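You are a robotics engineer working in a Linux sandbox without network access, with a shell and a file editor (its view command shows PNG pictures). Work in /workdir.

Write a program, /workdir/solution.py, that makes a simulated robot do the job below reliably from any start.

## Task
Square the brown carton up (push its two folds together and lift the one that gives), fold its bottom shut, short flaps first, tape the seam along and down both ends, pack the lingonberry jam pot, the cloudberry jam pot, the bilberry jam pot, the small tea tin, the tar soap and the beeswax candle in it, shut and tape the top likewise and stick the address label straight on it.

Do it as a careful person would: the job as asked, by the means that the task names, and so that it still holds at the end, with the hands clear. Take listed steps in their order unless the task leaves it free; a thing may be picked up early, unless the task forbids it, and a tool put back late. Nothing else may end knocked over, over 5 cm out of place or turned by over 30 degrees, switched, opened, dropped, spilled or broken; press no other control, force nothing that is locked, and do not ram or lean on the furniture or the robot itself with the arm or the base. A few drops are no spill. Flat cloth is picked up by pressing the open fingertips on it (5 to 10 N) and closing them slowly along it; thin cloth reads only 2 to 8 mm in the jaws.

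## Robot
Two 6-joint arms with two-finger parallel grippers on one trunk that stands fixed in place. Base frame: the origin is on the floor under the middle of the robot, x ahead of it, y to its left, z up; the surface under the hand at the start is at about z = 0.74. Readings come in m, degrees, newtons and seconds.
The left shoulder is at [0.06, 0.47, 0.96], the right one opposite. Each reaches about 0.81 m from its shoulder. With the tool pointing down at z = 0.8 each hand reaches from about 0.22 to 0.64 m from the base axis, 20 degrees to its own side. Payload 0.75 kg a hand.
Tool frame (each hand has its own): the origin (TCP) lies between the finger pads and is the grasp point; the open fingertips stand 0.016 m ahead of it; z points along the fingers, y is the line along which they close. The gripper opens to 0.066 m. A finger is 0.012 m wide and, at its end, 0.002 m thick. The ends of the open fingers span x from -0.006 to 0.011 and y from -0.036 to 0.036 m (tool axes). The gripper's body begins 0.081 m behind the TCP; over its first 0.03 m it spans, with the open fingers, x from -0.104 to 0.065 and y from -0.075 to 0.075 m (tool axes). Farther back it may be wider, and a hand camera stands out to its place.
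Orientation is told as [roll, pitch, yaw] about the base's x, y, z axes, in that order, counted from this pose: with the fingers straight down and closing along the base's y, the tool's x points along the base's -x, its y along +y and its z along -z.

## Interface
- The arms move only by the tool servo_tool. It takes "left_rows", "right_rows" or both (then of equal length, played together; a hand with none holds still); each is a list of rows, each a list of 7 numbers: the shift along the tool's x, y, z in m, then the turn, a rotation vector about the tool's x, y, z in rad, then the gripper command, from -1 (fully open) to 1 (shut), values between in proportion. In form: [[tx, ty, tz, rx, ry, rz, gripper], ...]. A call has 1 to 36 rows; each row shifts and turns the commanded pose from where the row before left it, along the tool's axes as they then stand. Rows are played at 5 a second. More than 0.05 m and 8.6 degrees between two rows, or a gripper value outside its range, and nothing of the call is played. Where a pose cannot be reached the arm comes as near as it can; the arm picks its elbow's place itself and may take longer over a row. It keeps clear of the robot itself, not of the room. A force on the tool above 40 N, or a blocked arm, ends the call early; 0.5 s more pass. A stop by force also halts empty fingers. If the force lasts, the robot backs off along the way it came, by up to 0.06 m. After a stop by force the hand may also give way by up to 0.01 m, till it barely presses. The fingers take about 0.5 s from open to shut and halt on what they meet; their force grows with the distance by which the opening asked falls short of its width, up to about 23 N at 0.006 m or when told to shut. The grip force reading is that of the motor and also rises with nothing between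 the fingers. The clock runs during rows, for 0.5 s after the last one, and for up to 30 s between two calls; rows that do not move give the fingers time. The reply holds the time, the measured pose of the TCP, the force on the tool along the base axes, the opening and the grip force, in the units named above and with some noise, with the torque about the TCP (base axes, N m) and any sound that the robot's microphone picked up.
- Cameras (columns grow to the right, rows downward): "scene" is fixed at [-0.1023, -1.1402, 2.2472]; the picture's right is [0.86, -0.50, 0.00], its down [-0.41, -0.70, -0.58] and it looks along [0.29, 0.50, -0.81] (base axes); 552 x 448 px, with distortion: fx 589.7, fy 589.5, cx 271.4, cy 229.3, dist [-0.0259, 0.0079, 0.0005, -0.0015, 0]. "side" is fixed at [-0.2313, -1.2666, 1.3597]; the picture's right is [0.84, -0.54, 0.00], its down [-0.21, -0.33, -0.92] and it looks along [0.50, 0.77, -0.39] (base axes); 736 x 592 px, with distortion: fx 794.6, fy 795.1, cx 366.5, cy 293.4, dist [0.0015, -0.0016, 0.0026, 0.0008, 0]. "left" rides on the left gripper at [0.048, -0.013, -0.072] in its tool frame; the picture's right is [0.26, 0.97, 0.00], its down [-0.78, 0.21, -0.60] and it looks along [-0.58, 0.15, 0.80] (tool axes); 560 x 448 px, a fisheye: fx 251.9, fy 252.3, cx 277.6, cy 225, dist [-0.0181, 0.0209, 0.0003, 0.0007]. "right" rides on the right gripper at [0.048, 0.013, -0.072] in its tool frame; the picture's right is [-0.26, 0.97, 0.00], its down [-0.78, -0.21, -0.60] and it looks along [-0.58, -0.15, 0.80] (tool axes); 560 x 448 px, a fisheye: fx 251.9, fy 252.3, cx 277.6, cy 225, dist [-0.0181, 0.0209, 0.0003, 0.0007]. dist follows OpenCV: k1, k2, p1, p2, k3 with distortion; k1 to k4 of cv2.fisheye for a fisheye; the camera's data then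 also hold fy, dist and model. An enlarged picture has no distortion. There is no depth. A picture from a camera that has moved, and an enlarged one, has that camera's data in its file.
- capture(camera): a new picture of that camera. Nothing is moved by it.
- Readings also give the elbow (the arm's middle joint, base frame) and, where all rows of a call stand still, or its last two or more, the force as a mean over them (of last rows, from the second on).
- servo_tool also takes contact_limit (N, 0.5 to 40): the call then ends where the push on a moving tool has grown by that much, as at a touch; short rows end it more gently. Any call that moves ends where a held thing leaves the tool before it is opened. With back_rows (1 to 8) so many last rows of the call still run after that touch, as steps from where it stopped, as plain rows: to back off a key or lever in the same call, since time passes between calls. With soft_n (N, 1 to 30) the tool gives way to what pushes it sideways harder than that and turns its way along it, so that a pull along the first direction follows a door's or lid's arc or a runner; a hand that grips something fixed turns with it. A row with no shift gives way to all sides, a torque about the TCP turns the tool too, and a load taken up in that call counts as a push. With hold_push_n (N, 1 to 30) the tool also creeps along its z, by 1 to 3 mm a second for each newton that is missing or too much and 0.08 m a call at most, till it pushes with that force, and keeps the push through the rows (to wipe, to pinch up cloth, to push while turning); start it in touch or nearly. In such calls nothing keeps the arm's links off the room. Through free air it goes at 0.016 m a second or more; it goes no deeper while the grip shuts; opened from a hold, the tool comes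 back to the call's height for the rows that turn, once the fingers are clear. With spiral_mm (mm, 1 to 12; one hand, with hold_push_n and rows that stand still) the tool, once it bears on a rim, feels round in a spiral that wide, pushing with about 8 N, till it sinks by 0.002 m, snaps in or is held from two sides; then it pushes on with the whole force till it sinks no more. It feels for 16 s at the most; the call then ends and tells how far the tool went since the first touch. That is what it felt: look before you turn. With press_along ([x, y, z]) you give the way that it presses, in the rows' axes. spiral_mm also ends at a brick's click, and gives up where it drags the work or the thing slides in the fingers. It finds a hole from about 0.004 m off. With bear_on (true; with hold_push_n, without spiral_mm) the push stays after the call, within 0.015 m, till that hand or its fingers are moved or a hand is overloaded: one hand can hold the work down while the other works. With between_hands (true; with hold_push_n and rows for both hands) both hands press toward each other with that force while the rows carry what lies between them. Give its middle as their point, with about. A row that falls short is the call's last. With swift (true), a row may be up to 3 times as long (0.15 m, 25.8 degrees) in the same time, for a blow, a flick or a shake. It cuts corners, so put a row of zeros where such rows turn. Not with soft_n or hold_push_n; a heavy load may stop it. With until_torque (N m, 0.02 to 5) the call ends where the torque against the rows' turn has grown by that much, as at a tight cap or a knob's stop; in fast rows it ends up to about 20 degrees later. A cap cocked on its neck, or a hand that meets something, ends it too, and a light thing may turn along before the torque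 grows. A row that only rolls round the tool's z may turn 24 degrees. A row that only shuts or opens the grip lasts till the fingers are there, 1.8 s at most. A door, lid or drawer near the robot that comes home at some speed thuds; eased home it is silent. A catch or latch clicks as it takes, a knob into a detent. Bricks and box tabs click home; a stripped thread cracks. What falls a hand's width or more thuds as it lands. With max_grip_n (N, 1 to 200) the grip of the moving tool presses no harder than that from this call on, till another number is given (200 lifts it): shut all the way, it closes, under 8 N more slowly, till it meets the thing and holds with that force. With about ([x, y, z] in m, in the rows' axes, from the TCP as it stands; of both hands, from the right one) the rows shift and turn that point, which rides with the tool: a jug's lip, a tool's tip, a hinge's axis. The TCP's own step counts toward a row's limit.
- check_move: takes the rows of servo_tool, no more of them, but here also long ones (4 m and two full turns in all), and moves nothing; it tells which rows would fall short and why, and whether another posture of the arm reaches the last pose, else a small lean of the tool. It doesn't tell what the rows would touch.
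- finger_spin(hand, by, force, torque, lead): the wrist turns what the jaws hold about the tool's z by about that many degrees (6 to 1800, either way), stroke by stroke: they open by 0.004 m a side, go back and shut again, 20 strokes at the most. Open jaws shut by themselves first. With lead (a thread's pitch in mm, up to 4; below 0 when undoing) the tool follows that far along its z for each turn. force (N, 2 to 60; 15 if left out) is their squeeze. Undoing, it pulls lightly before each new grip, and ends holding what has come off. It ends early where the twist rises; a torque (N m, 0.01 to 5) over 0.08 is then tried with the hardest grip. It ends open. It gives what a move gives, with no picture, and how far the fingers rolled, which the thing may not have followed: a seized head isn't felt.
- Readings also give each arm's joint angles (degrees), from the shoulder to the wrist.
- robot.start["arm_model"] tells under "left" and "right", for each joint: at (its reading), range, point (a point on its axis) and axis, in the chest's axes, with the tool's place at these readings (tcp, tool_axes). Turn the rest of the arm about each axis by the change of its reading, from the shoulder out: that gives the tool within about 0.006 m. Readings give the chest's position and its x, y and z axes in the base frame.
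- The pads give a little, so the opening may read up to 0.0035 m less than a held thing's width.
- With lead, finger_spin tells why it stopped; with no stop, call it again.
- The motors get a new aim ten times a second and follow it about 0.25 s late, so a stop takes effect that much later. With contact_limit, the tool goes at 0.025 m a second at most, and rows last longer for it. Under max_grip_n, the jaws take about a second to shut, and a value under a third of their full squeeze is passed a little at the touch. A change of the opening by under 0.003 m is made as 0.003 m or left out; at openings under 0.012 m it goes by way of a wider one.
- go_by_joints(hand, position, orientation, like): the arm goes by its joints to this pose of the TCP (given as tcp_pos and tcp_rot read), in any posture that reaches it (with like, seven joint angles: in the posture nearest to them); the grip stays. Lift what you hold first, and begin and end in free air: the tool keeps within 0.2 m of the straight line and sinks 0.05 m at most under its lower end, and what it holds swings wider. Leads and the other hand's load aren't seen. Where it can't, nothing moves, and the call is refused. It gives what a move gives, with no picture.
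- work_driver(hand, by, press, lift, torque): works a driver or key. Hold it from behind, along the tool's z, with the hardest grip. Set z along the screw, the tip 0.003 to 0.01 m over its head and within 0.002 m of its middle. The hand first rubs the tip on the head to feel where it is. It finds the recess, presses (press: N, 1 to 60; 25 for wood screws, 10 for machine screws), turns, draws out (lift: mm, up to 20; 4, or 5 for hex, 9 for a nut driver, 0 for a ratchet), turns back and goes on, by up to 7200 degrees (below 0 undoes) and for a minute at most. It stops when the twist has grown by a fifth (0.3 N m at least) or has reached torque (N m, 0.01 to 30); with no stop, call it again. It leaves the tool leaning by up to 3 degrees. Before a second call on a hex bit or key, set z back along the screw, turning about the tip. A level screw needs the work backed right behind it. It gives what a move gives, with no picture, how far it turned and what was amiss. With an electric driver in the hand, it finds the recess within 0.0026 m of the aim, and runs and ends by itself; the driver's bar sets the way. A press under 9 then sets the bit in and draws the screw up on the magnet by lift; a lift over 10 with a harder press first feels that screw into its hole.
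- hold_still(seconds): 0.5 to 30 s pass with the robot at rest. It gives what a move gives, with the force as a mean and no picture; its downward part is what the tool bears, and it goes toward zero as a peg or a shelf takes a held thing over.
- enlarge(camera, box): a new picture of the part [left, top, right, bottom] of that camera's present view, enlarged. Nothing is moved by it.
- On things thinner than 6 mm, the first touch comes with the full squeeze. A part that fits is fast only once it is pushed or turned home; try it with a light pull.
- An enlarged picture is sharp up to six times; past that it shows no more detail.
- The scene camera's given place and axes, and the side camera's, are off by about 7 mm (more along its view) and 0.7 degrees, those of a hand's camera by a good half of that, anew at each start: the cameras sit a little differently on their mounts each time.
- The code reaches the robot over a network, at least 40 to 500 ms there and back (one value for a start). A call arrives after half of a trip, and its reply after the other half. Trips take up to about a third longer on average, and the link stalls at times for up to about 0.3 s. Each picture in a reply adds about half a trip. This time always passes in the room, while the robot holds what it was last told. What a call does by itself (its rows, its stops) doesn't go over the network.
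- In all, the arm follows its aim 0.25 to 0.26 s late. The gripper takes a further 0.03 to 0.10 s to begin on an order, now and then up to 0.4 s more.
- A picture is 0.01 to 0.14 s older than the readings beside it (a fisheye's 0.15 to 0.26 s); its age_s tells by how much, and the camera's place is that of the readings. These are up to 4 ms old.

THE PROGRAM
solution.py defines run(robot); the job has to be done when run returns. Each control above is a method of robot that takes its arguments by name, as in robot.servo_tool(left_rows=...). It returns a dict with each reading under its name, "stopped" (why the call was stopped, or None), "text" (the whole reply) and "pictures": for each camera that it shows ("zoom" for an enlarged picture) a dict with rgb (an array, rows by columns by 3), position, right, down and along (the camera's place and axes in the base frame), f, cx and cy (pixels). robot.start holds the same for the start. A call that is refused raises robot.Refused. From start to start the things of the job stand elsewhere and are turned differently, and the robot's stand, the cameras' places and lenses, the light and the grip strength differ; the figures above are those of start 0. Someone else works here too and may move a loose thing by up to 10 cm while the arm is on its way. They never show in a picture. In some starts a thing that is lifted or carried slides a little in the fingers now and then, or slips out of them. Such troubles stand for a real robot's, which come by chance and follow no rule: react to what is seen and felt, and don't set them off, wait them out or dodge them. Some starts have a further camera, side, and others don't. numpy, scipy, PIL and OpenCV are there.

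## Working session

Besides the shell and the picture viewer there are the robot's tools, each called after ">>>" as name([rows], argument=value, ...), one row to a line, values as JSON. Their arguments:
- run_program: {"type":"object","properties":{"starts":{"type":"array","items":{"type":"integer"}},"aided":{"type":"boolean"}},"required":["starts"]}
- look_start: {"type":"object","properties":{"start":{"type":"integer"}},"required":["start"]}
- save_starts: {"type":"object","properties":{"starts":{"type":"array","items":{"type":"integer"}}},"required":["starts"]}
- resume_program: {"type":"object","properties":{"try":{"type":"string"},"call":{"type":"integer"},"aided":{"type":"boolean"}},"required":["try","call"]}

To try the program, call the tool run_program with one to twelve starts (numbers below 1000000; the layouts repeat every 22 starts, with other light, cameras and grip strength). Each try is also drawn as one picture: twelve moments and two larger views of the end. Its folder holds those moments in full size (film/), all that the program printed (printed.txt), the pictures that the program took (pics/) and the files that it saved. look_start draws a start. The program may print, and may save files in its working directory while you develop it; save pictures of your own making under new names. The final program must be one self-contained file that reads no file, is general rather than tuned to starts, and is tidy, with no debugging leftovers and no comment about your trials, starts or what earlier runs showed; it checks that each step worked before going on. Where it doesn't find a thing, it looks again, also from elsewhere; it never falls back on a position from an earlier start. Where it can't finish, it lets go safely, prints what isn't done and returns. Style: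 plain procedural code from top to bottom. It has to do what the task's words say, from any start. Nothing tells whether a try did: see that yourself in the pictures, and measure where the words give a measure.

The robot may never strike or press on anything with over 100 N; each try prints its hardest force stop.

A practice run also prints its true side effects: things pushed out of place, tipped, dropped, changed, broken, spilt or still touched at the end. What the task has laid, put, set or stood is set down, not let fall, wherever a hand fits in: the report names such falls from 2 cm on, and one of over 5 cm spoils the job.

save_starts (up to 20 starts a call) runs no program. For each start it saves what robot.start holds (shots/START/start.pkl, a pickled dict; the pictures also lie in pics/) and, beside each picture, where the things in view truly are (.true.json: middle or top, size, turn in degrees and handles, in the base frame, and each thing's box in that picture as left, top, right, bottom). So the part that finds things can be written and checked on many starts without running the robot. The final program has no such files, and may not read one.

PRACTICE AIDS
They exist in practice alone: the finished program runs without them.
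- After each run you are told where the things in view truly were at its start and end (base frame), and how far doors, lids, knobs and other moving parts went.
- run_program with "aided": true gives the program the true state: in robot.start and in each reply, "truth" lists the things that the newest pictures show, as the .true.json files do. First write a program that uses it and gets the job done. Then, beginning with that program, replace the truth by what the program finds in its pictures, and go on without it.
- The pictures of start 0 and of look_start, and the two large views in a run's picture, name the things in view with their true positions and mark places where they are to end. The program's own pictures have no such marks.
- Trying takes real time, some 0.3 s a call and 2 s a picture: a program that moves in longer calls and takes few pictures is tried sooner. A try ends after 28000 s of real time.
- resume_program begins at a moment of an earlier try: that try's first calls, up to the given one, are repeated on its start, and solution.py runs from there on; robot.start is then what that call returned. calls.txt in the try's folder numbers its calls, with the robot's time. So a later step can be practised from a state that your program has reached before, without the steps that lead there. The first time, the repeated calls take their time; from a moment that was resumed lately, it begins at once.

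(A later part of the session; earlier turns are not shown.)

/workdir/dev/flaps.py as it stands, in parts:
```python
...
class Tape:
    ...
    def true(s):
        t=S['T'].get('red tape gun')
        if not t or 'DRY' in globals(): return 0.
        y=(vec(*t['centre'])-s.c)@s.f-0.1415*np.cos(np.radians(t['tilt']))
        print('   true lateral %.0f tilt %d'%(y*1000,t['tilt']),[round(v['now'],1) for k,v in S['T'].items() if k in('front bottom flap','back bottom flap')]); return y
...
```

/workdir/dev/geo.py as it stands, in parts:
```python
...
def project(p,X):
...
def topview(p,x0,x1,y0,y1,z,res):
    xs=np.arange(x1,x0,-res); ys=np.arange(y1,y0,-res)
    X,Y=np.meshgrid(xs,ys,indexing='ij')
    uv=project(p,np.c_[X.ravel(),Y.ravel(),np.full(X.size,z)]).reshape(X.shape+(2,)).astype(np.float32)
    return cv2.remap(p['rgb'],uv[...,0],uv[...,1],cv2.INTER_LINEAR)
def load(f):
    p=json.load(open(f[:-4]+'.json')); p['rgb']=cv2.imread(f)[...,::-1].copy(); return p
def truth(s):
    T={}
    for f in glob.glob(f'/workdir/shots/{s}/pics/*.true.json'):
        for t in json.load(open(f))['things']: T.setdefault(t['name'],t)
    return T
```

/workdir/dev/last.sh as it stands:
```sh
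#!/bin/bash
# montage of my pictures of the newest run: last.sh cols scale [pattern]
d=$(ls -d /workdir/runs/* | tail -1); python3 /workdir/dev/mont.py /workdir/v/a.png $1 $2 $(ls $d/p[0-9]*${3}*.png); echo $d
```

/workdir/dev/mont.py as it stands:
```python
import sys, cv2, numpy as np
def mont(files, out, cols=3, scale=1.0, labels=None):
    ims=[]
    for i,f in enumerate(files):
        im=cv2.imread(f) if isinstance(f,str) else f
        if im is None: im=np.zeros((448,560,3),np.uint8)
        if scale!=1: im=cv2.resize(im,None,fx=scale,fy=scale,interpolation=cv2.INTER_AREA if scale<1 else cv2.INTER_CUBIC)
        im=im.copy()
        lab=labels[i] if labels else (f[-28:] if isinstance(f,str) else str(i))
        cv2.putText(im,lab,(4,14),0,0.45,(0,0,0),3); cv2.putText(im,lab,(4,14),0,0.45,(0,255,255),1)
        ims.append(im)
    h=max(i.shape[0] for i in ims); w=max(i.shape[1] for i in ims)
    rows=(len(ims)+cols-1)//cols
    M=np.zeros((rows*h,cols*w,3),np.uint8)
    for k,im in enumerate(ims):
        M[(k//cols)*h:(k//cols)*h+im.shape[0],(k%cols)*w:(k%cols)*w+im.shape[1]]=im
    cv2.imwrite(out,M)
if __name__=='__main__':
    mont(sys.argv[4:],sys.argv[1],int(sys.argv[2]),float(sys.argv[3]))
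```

>>> resume_program(try="058_start11", call=168, aided=true)

```text
start 11: the program ran to its end; ended at 306 s after 23 calls; force stops 0; side effects: parcel front bottom is still touched; parcel gun is still touched; picture: runs/059_start11/film.png
truly, at the start (base frame, m): brown carton middle [0.463, -0.125, 0.742], turned -96.0 degrees; lingonberry jam pot middle [0.582, 0.04, 0.771], turned -177.0 degrees; brown carton inside top [0.422, -0.121, 0.818], turned -96.0 degrees; cloudberry jam pot middle [0.36, 0.078, 0.771], turned 178.0 degrees; bilberry jam pot middle [0.352, 0.171, 0.771], turned 70.0 degrees; small tea tin middle [0.45, 0.185, 0.774], turned -1.0 degrees; tar soap middle [0.494, 0.282, 0.753], turned -86.0 degrees; beeswax candle middle [0.452, 0.042, 0.769], turned -46.0 degrees; address label middle [0.625, 0.159, 0.815], turned -93.0 degrees; brown carton left bottom flap middle [0.384, -0.087, 0.748], turned to 0.0 degrees (shut 90.0, open 0.0); brown carton front bottom flap middle [0.378, -0.117, 0.742], turned to 0.0 degrees (shut 90.0, open 0.0); brown carton left wall middle [0.466, -0.095, 0.748], turned to 2.0 degrees (shut 90.0, open 0.0); brown carton back bottom flap middle [0.363, -0.266, 0.751], turned to 0.0 degrees (shut 90.0, open 0.0); brown carton right bottom flap middle [0.364, -0.296, 0.744], turned to -0.0 degrees (shut 90.0, open 0.0); brown carton back wall middle [0.449, -0.274, 0.751], turned to 178.0 degrees (shut 90.0, open 0.0); brown carton right wall middle [0.446, -0.304, 0.744], turned to 2.0 degrees (shut 90.0, open 0.0)
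truly, at the end (base frame, m): brown carton middle [0.386, 0.012, 0.864], turned 178.0 degrees; lingonberry jam pot middle [0.592, 0.039, 0.771], turned 179.0 degrees; brown carton inside top [0.383, -0.064, 0.906], turned 178.0 degrees; cloudberry jam pot middle [0.418, 0.371, 0.771], turned 176.0 degrees; bilberry jam pot middle [0.352, 0.171, 0.771], turned 70.0 degrees; small tea tin middle [0.45, 0.185, 0.774], turned -1.0 degrees; tar soap middle [0.494, 0.282, 0.753], turned -86.0 degrees; beeswax candle middle [0.331, 0.297, 0.769], turned -47.0 degrees; address label middle [0.625, 0.159, 0.815], turned -93.0 degrees; brown carton right bottom flap middle [0.311, -0.063, 0.908], turned to 90.0 degrees (shut 90.0, open 0.0); brown carton front bottom flap middle [0.385, -0.026, 0.912], turned to 90.3 degrees (shut 90.0, open 0.0); brown carton right wall middle [0.273, -0.06, 0.864], turned to 87.4 degrees (shut 90.0, open 0.0); red tape gun middle [0.23, -0.059, 1.117], turned -13.0 degrees; brown carton back bottom flap middle [0.375, -0.103, 0.912], turned to 90.2 degrees (shut 90.0, open 0.0); brown carton left bottom flap middle [0.448, -0.066, 0.908], turned to 90.0 degrees (shut 90.0, open 0.0); brown carton right top flap middle [0.273, -0.06, 0.782], turned to -0.1 degrees (shut 90.0, open 0.0)
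truly, parts that move: brown carton left bottom flap turns from 90 (shut) to 0 (open) degrees: 0 at the start, 0 to 90 on the way, 90 at the end; brown carton front bottom flap turns from 90 (shut) to 0 (open) degrees: 0 at the start, 0 to 90.3 on the way, 90.3 at the end; brown carton left wall turns from 90 (shut) to 0 (open) degrees: 2 at the start, 2 to 2 on the way, 2 at the end; brown carton back bottom flap turns from 90 (shut) to 0 (open) degrees: 0 at the start, 0 to 90.3 on the way, 90.2 at the end; brown carton right bottom flap turns from 90 (shut) to 0 (open) degrees: -0 at the start, -0 to 90 on the way, 90 at the end; brown carton back wall turns from 90 (shut) to 0 (open) degrees: 178 at the start, 92.6 to 178 on the way, 92.6 at the end; brown carton right wall turns from 90 (shut) to 0 (open) degrees: 2 at the start, 2 to 87.4 on the way, 87.4 at the end; brown carton right top flap turns from 90 (shut) to 0 (open) degrees: -0.1 at the start, -0.1 to -0.1 on the way, -0.1 at the end
[170] want -0.12 -0.012 52 at [-123.   -4.  -14.] off [15.  2.  7.] F [-2.  0.  1.] j [102  -6 120 -78  45  42]
   gun (array([12., -8., -4.]), 0.0, 92) roller [ 0.242 -0.059  0.9  ] []
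   true lateral 1 tilt 92 [90.3, 90.2]
[173] want -0.113 -0.014 52 at [-115.   -4.  -20.] off [19. -0. 16.] F [-4.  5. -5.] j [100  -6 121 -78  43  43]
   gun (array([10., -8., -8.]), -1.0, 92) roller [ 0.25  -0.06   0.894] []
   true lateral 1 tilt 92 [90.3, 90.2]
  !! ['heard: snap']
[176] want -0.106 -0.016 52 at [-110.   -4.  -18.] off [28. -3. 21.] F [-6. 10. -5.] j [ 98  -7 121 -77  41  42]
   gun (array([  9., -10.,  -9.]), -2.0, 93) roller [ 0.255 -0.059  0.896] []
   true lateral 1 tilt 93 [90.3, 90.2]
  !! ['heard: rip, snap']
[179] want -0.1 -0.018 52 at [-108.   -0.  -17.] off [ 41. -11.  20.] F [-10.  10.  -0.] j [ 96  -9 122 -78  38  42]
   gun (array([  8., -12.,  -9.]), -2.0, 94) roller [ 0.257 -0.056  0.897] []
   true lateral 1 tilt 94 [90.3, 90.2]
[182] want -0.104 -0.032 52 at [-94.  -9. -27.] off [26. -4. 12.] F [-3. -3. -1.] j [ 96  -9 125 -82  38  45]
   gun (array([  9., -10.,  -9.]), -2.0, 94) roller [ 0.27  -0.066  0.887] []
   true lateral -4 tilt 94 [90.3, 90.2]
[185] want -0.104 -0.045 52 at [-95. -10. -44.] off [12.  1.  8.] F [ 0. -1. -1.] j [ 97  -5 126 -86  40  51]
   gun (array([  9., -11.,  -8.]), -3.0, 93) roller [ 0.269 -0.067  0.87 ] []
   true lateral -5 tilt 93 [90.3, 90.2]
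[187] want -0.115 -0.045 30 at [-115.  -12.  -55.] off [12.  1.  8.] F [-1.  2. -8.] j [ 80  -9 117 -36  26   7]
   gun (array([  3., -13., -12.]), -10.0, 89) roller [ 0.25  -0.068  0.859] []
   true lateral -14 tilt 89 [90.3, 90.2]
[189] want -0.15 -0.03 25 at [-145.   -7.  -42.] off [12.  1.  8.] F [  0.   2. -10.] j [ 81 -10 113 -25  30   1]
[190] want -0.15 0.06 15 at [-147.   -4.   59.] off [12.  1.  8.] F [ -3.  -9. -11.] j [ 71  -9  91   3  50 -22]
   gun (array([ -1., -12., -12.]), -13.0, 89) roller [ 0.218 -0.057  0.973] []
   true lateral -7 tilt 89 [90.3, 90.2]
```

```bash
cd /workdir; dev/last.sh 4 0.65
```

```text
/workdir/runs/059_start11
```

View /workdir/v/a.png

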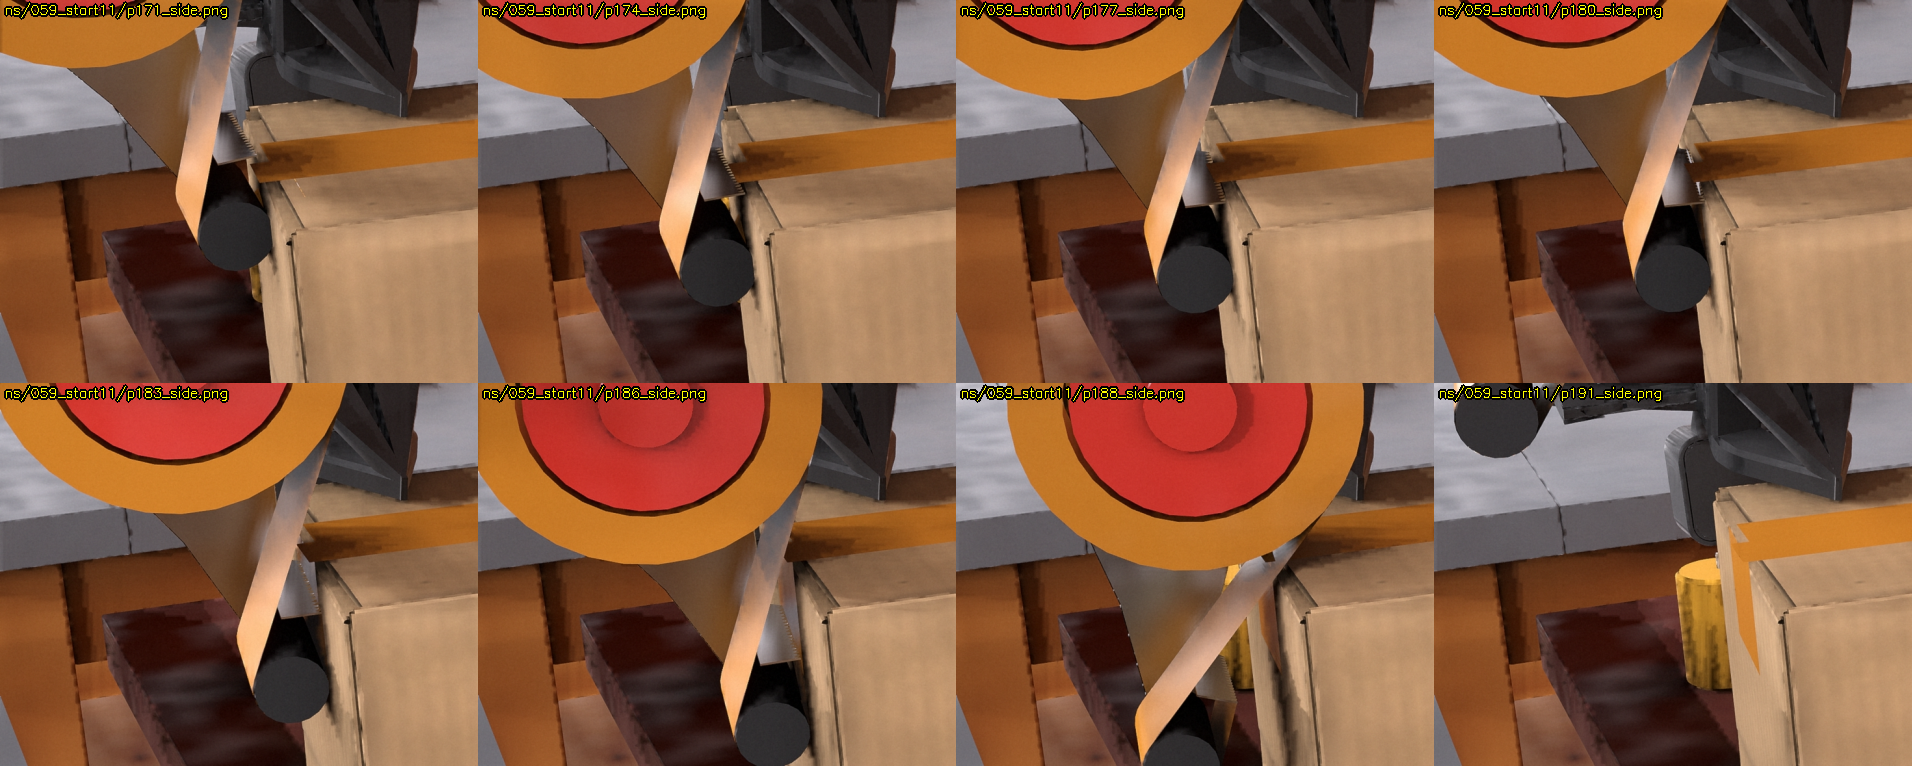

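```bash
cd /workdir
cat dev/tab.py | head -40; python3 - <<'E'
import sys,numpy as np; sys.path.insert(0,'/workdir/dev'); import geo
for s in range(22):
    T=geo.truth(s); l=T['address label']; c=T.get('brown carton') 
    g=[T[k]['centre'][:2] for k in ('lingonberry jam pot','cloudberry jam pot','bilberry jam pot','small tea tin','beeswax candle','tar soap')]
    print(s,'label',np.round(l['centre'][:2],2),int(l['yaw']),'carton',c and (np.round(c['centre'][:2],2).tolist(),int(c['yaw'])),' '.join('(%.2f %.2f)'%tuple(x) for x in g))
E
```

```text
import json,glob,pickle,numpy as np
for s in range(40):
    T={}
    for f in glob.glob(f'shots/{s}/pics/*.true.json'):
        for t in json.load(open(f))['things']: T.setdefault(t['name'],t)
    d=pickle.load(open(f'shots/{s}/start.pkl','rb'))
    ins=T.get('brown carton inside')
    sh=d['arm_model']['right']['point'][1], d['arm_model']['left']['point'][1], d['chest position']
    print(s, ins and (ins['top'],ins['size'],ins['yaw']), 'lab',T.get('address label',{}).get('centre'),T.get('address label',{}).get('yaw'), sh, np.round(d['pictures']['scene']['position'],2), np.round(d['pictures']['side']['position'],2))
names=set()
for s in range(40):
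    for f in glob.glob(f'shots/{s}/pics/*.true.json'):
        for t in json.load(open(f))['things']: names.add(t['name'])
print(names)
0 label [ 0.6  -0.05] -94 carton None (0.49 -0.04) (0.44 0.08) (0.55 -0.18) (0.43 -0.20) (0.39 -0.05) (0.33 0.11)
1 label [ 0.6  -0.02] -90 carton ([0.45, -0.28], -90) (0.50 -0.12) (0.36 0.16) (0.49 0.05) (0.41 -0.10) (0.44 -0.01) (0.36 0.08)
2 label [ 0.51 -0.02] -89 carton ([0.34, -0.33], -5) (0.54 -0.13) (0.34 -0.11) (0.38 -0.03) (0.30 0.04) (0.41 0.08) (0.40 0.16)
3 label [ 0.6  -0.02] -90 carton ([0.45, -0.28], -90) (0.49 0.16) (0.37 -0.00) (0.46 -0.09) (0.30 -0.12) (0.29 0.02) (0.61 -0.18)
4 label [0.55 0.03] -110 carton ([0.43, -0.24], -86) (0.43 0.05) (0.34 0.16) (0.48 0.16) (0.45 0.28) (0.41 -0.06) (0.31 0.09)
5 label [ 0.54 -0.02] -70 carton ([0.46, -0.35], -82) (0.46 -0.16) (0.56 -0.17) (0.24 -0.09) (0.36 -0.08) (0.27 -0.01) (0.44 -0.06)
6 label [0.6  0.14] -101 carton ([0.45, -0.19], -81) (0.52 0.02) (0.66 0.25) (0.45 0.33) (0.49 0.25) (0.32 0.10) (0.50 0.16)
7 label [ 0.58 -0.07] -108 carton ([0.39, -0.42], -92) (0.47 -0.20) (0.60 -0.28) (0.45 0.09) (0.27 -0.02) (0.36 -0.01) (0.35 -0.15)
8 label [ 0.6  -0.02] -90 carton None (0.51 0.07) (0.49 -0.12) (0.36 0.18) (0.51 -0.03) (0.40 -0.10) (0.38 0.00)
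9 label [0.64 0.07] -79 carton ([0.45, -0.21], -69) (0.61 -0.05) (0.40 0.09) (0.52 0.24) (0.42 0.28) (0.32 0.12) (0.40 -0.02)
10 label [ 0.62 -0.11] -84 carton ([0.47, -0.33], -92) (0.44 -0.06) (0.51 -0.13) (0.44 0.07) (0.35 -0.03) (0.35 0.09) (0.35 -0.13)
11 label [0.62 0.16] -93 carton ([0.46, -0.12], -96) (0.58 0.04) (0.36 0.08) (0.35 0.17) (0.45 0.18) (0.45 0.04) (0.49 0.28)
12 label [0.66 0.13] -90 carton None (0.54 0.05) (0.53 0.29) (0.45 0.05) (0.65 0.26) (0.38 0.24) (0.53 0.14)
13 label [ 0.6  -0.12] -90 carton ([0.45, -0.38], -90) (0.50 -0.06) (0.39 0.06) (0.49 0.04) (0.55 -0.23) (0.32 0.06) (0.39 -0.23)
14 label [0.62 0.11] -100 carton ([0.49, -0.18], -90) (0.46 0.01) (0.34 0.02) (0.50 0.10) (0.57 -0.00) (0.39 0.13) (0.55 0.27)
15 label [ 0.65 -0.12] -102 carton None (0.34 0.10) (0.35 -0.20) (0.47 -0.10) (0.30 -0.28) (0.34 -0.00) (0.53 0.02)
16 label [0.63 0.04] -81 carton None (0.64 -0.07) (0.55 0.18) (0.41 0.24) (0.39 -0.10) (0.51 0.08) (0.43 0.11)
17 label [0.56 0.07] -75 carton ([0.41, -0.24], -103) (0.37 -0.00) (0.55 -0.06) (0.42 0.15) (0.27 0.01) (0.43 0.24) (0.46 0.04)
18 label [0.66 0.13] -90 carton None (0.42 0.29) (0.56 0.02) (0.46 0.16) (0.45 0.03) (0.33 0.11) (0.55 0.11)
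19 label [ 0.57 -0.02] -95 carton None (0.48 -0.13) (0.30 0.09) (0.36 -0.07) (0.45 0.03) (0.58 0.10) (0.27 -0.00)
20 label [ 0.56 -0.02] -73 carton ([0.41, -0.23], -119) (0.33 0.11) (0.42 0.06) (0.55 0.12) (0.30 0.03) (0.44 -0.05) (0.43 0.15)
21 label [ 0.59 -0.03] -88 carton ([0.45, -0.32], -95) (0.55 -0.15) (0.31 -0.02) (0.51 0.09) (0.34 0.14) (0.47 -0.12) (0.44 -0.04)
```

```bash
cd /workdir; cat > dev/tv.py <<'E'
import sys,numpy as np,cv2; sys.path.insert(0,'/workdir/dev'); import geo
ims=[]
for s in map(int,sys.argv[2:]):
    p=geo.load(f'/workdir/shots/{s}/pics/000_scene.png'); z=float(sys.argv[1])
    a=geo.topview(p,0.1,0.8,-0.95,0.5,z,0.003)[...,::-1].copy()
    for x in (0.2,0.3,0.4,0.5,0.6,0.7): cv2.line(a,(0,int((0.8-x)/0.003)),(8,int((0.8-x)/0.003)),(255,255,0))
    for y in np.arange(-0.9,0.5,0.1): cv2.line(a,(int((0.5-y)/0.003),0),(int((0.5-y)/0.003),14 if abs(y)<0.01 else 6),(255,255,0))
    cv2.putText(a,str(s),(12,25),0,0.7,(0,255,0),2); ims.append(a)
while len(ims)%4: ims.append(ims[0]*0)
cv2.imwrite('/workdir/v/a.png',np.vstack([np.hstack(ims[i:i+4]) for i in range(0,len(ims),4)]))
E
python3 dev/tv.py 0.745 $(seq 0 21)
```

```text
(no output)
```

View /workdir/v/a.png

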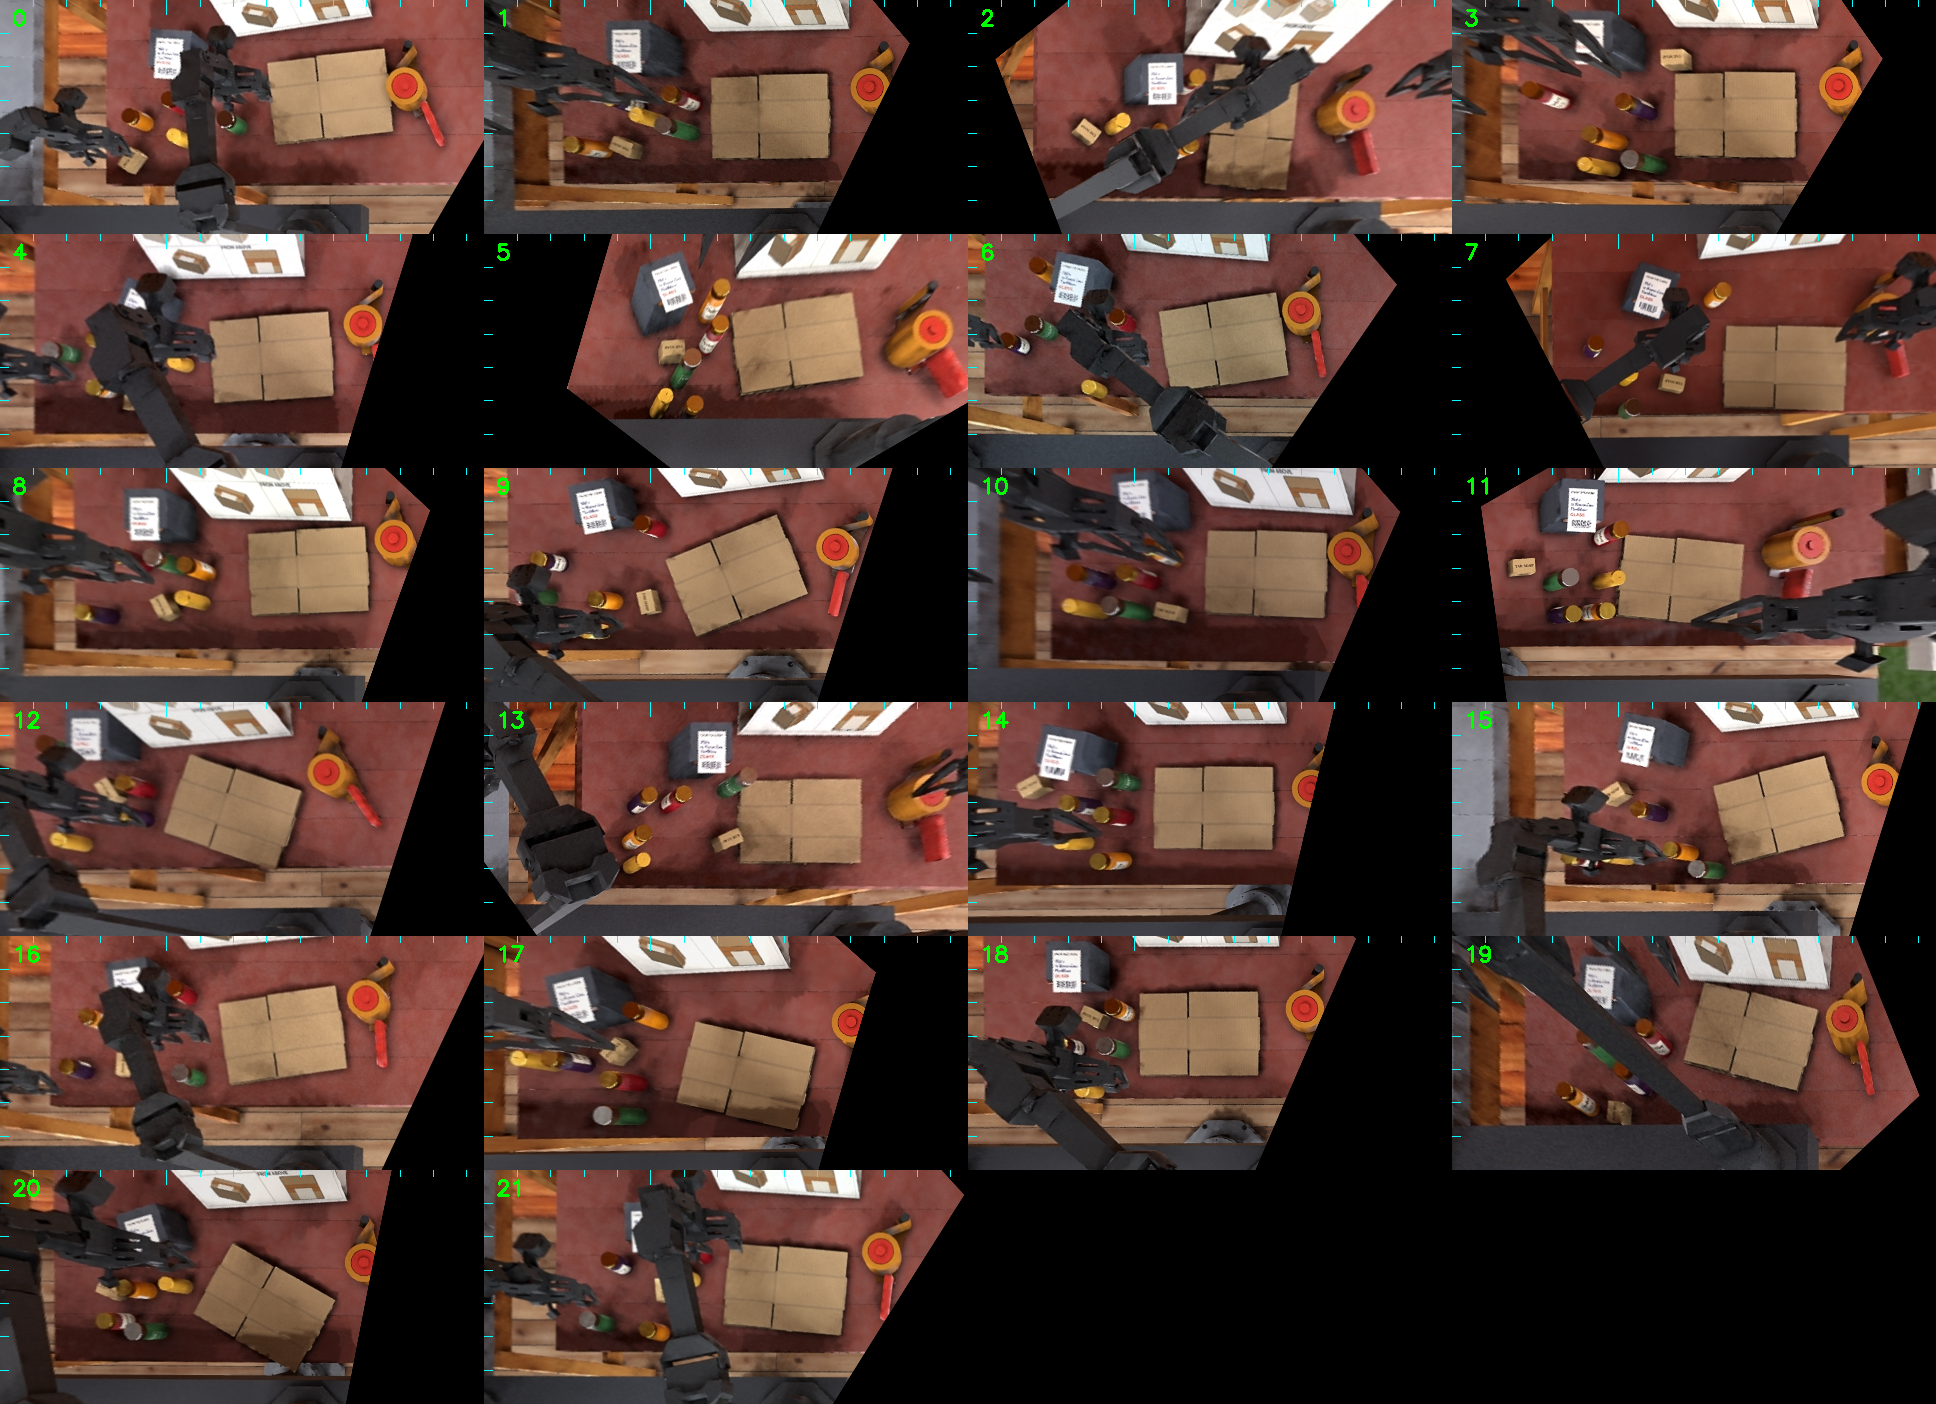

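```bash
cd /workdir
python3 - <<'E'
import sys,json,numpy as np; sys.path.insert(0,'/workdir/dev'); import geo,pickle
from scipy.optimize import least_squares
from scipy.spatial.transform import Rotation as Rot
R0=np.diag([-1.,1.,-1.])
print(json.load(open('shots/11/pics/000_left.true.json'))['things'][:2])
for s in range(40):
  st=pickle.load(open(f'shots/{s}/start.pkl','rb'))
  for h in ('left','right'):
    p=geo.load(f'shots/{s}/pics/000_{h}.png'); T=json.load(open(f'shots/{s}/pics/000_{h}.true.json'))['things']
    T=[t for t in T if any(k in t['name'] for k in('pot','tin','candle','soap')) and 'box' in t]
    T=[t for t in T if min(t['box'][:2])>2 and t['box'][2]<557 and t['box'][3]<445]
    if len(T)<4: continue
    X=np.array([t['centre'] for t in T]); uv=np.array([[(t['box'][0]+t['box'][2])/2,(t['box'][1]+t['box'][3])/2] for t in T])
    Rt=Rot.from_euler('xyz',st[h+'_tcp_rot'],degrees=True).as_matrix()@R0; tcp=np.array(st[h+'_tcp_pos'])
    def f(x):
        D=Rt@Rot.from_rotvec(x[:3]).as_matrix()@Rt.T; q=dict(p,position=tcp+x[3:]+D@(np.array(p['position'])-tcp),right=D@p['right'],down=D@p['down'],along=D@p['along'])
        return np.r_[(geo.project(q,X)-uv).ravel(),x[3:]*300]
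    r=least_squares(f,np.zeros(6),loss='soft_l1')
    print(s,h,len(T),np.degrees(r.x[:3]).round(1),(r.x[3:]*1000).round(),np.abs(r.fun).max().round(1))
E
```

```text
[{'name': 'brown carton', 'centre': [0.463, -0.125, 0.742], 'size': [0.21, 0.096, 0.004], 'yaw': -96.0, 'tilt': 0, 'foot_top_z': [0.74, 0.743]}, {'name': 'lingonberry jam pot', 'centre': [0.582, 0.04, 0.771], 'size': [0.048, 0.048, 0.063], 'yaw': -177.0, 'tilt': 0, 'foot_top_z': [0.74, 0.803]}]
0 left 6 [ 5.2  4.  -0.4] [ 1. 20. -1.] 25.0
0 right 5 [-0.  -3.9 -1.5] [-3. -6. -0.] 10.7
1 left 5 [ 2.1 -0.4  1.1] [ 1. -0. -5.] 1.6
1 right 5 [ 2.6 -3.   3.1] [ 1. -1. -1.] 12.1
2 left 6 [-0.  -0.6  5. ] [-8. -2. -7.] 3.5
3 left 5 [-0.3 -2.3 -1.7] [-10.   1.  -4.] 9.4
3 right 4 [-2.9  1.4  0.9] [  1.   4. -14.] 9.3
4 left 6 [-0.4  1.1  1. ] [ -0.  -3. -10.] 3.3
5 left 5 [-4.   0.3  2.2] [ 1. -1. -2.] 5.2
6 left 6 [ 0.8 -3.1  2.9] [-2.  4.  2.] 17.1
6 right 4 [-1.7  2.2 -1.1] [-1. -8.  1.] 16.0
7 left 6 [1.9 2.5 1.8] [-1.  4.  5.] 18.4
7 right 5 [-4.4 -0.5 -0.1] [ 2.  3. -1.] 2.9
8 right 6 [-4.   0.6  1.7] [0. 0. 2.] 7.4
9 left 6 [-1.7 -0.   0.7] [-1. -2. -0.] 9.8
9 right 6 [ 2.7 -4.7 -4. ] [ 0. -1. -2.] 10.5
10 left 5 [ 1.1 -4.6 -2.1] [ -2.   1. -10.] 9.6
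10 right 4 [-1.9  1.4  2.7] [-1. -2.  1.] 6.5
11 left 5 [-4.2 -1.9  0.2] [ 0.  3. -1.] 12.1
11 right 5 [ 2.5 -1.2  0.3] [-1. -3.  1.] 5.5
12 left 6 [ 0.  -1.3  1.7] [0. 0. 0.] 3.5
13 right 5 [1.1 2.1 0.1] [ 4. -3.  1.] 5.2
14 left 6 [-5.2 -1.1  2.3] [1. 1. 0.] 21.9
14 right 6 [ 1.2  0.2 -4.4] [-2. -4.  0.] 7.2
15 right 6 [-3.6 -2.   5.4] [-21.  -6.   1.] 10.3
16 left 6 [ 2.5  3.3 -0.2] [ 3. -2.  3.] 12.2
16 right 5 [-3.5  3.5  0.3] [ 1. -5. -2.] 12.9
17 left 6 [ 1.  -0.2  1.1] [-7.  5. -4.] 2.7
18 left 5 [ 4.2  1.  -1.6] [-3.  2. -1.] 3.4
18 right 4 [-1.1  2.6  2.5] [ 1.  1. -4.] 7.6
19 left 5 [-1.4 -0.7 -4.6] [ -1.   7. -11.] 12.0
19 right 5 [-3.9  1.8  1.5] [ -1. -20.  -2.] 11.4
20 left 6 [ 3.1  1.1 -0.6] [-10.   0.   4.] 3.1
20 right 4 [-2.4 -1.1  2.6] [ 1.  0. -1.] 2.3
21 left 4 [-0.9 -3.3  0.4] [-1.  8. -6.] 2.7
21 right 5 [-1.   1.3 -2.2] [ 2. -5.  1.] 16.5
22 left 5 [ 3.   2.9 -2.7] [1. 1. 0.] 13.1
22 right 5 [-0.4 -1.6 -0.5] [ 0. -0. -0.] 1.2
23 left 5 [ 2.1 -0.5  0.5] [ 3. -0. -5.] 5.7
23 right 6 [ 1.9 -3.2  4.3] [-0. -1. -0.] 6.3
24 left 6 [-1.   1.2  5.4] [-0. -6. -7.] 9.6
25 left 4 [ 3.5 -3.6 -3.5] [-5. 17.  3.] 13.2
25 right 6 [-2.8  2.4 -0.7] [ 3.  1. -2.] 7.3
26 left 6 [-0.2  1.3  0.9] [ 0.  0. -1.] 5.0
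26 right 6 [-0.5 -1.9  1.1] [1. 0. 1.] 1.4
27 left 5 [-1.7 -1.1  3.2] [ 0. -1. -7.] 3.9
27 right 5 [-2.7 -2.5 -2.7] [ 0.  1. -2.] 2.2
28 left 5 [-1.2 -1.6  3.1] [-3. -1.  4.] 2.8
29 left 5 [-2.   6.9  2.4] [ 18. -11.   1.] 5.4
29 right 5 [-5.   1.8 -1.2] [-1.  1.  1.] 1.2
30 right 5 [-3.6 -0.3  2.2] [-3. -0.  1.] 11.7
31 left 5 [-1.1 -1.6  1.8] [ 1. -3. -5.] 4.3
31 right 5 [ 4.1 -4.  -3.9] [ 3.  1. -6.] 7.1
32 left 5 [ 0.7 -4.1 -3. ] [ -0.   1. -11.] 3.4
32 right 5 [-2.1  1.9  1.6] [ 1. -2. -1.] 1.4
33 left 5 [-4.4 -1.5 -0.6] [ 1.  2. -3.] 10.2
33 right 5 [ 1.4 -0.8 -0.1] [-0. -2.  1.] 5.9
34 left 6 [-0.3 -1.1  2.2] [-3. -1.  3.] 4.3
35 left 5 [ 0.1 -0.8 -1.4] [-2. -5.  0.] 3.9
36 left 6 [-5.7 -1.5  1.4] [11.  3. -9.] 3.3
36 right 4 [ 1.6 -0.8 -3.3] [ 2.  0. -2.] 4.3
37 left 5 [-2.9 -1.8  0. ] [-3. -1. -7.] 10.3
37 right 6 [-2.8  0.5  3.7] [-17.  -1.   1.] 5.2
38 right 5 [-2.7  1.5 -0.9] [-1. -2. -0.] 1.2
39 left 5 [1.  1.4 0.3] [-2. -0. -1.] 1.4
39 right 5 [ 3.  -2.1 -0.7] [-0.  1. -0.] 1.2
```

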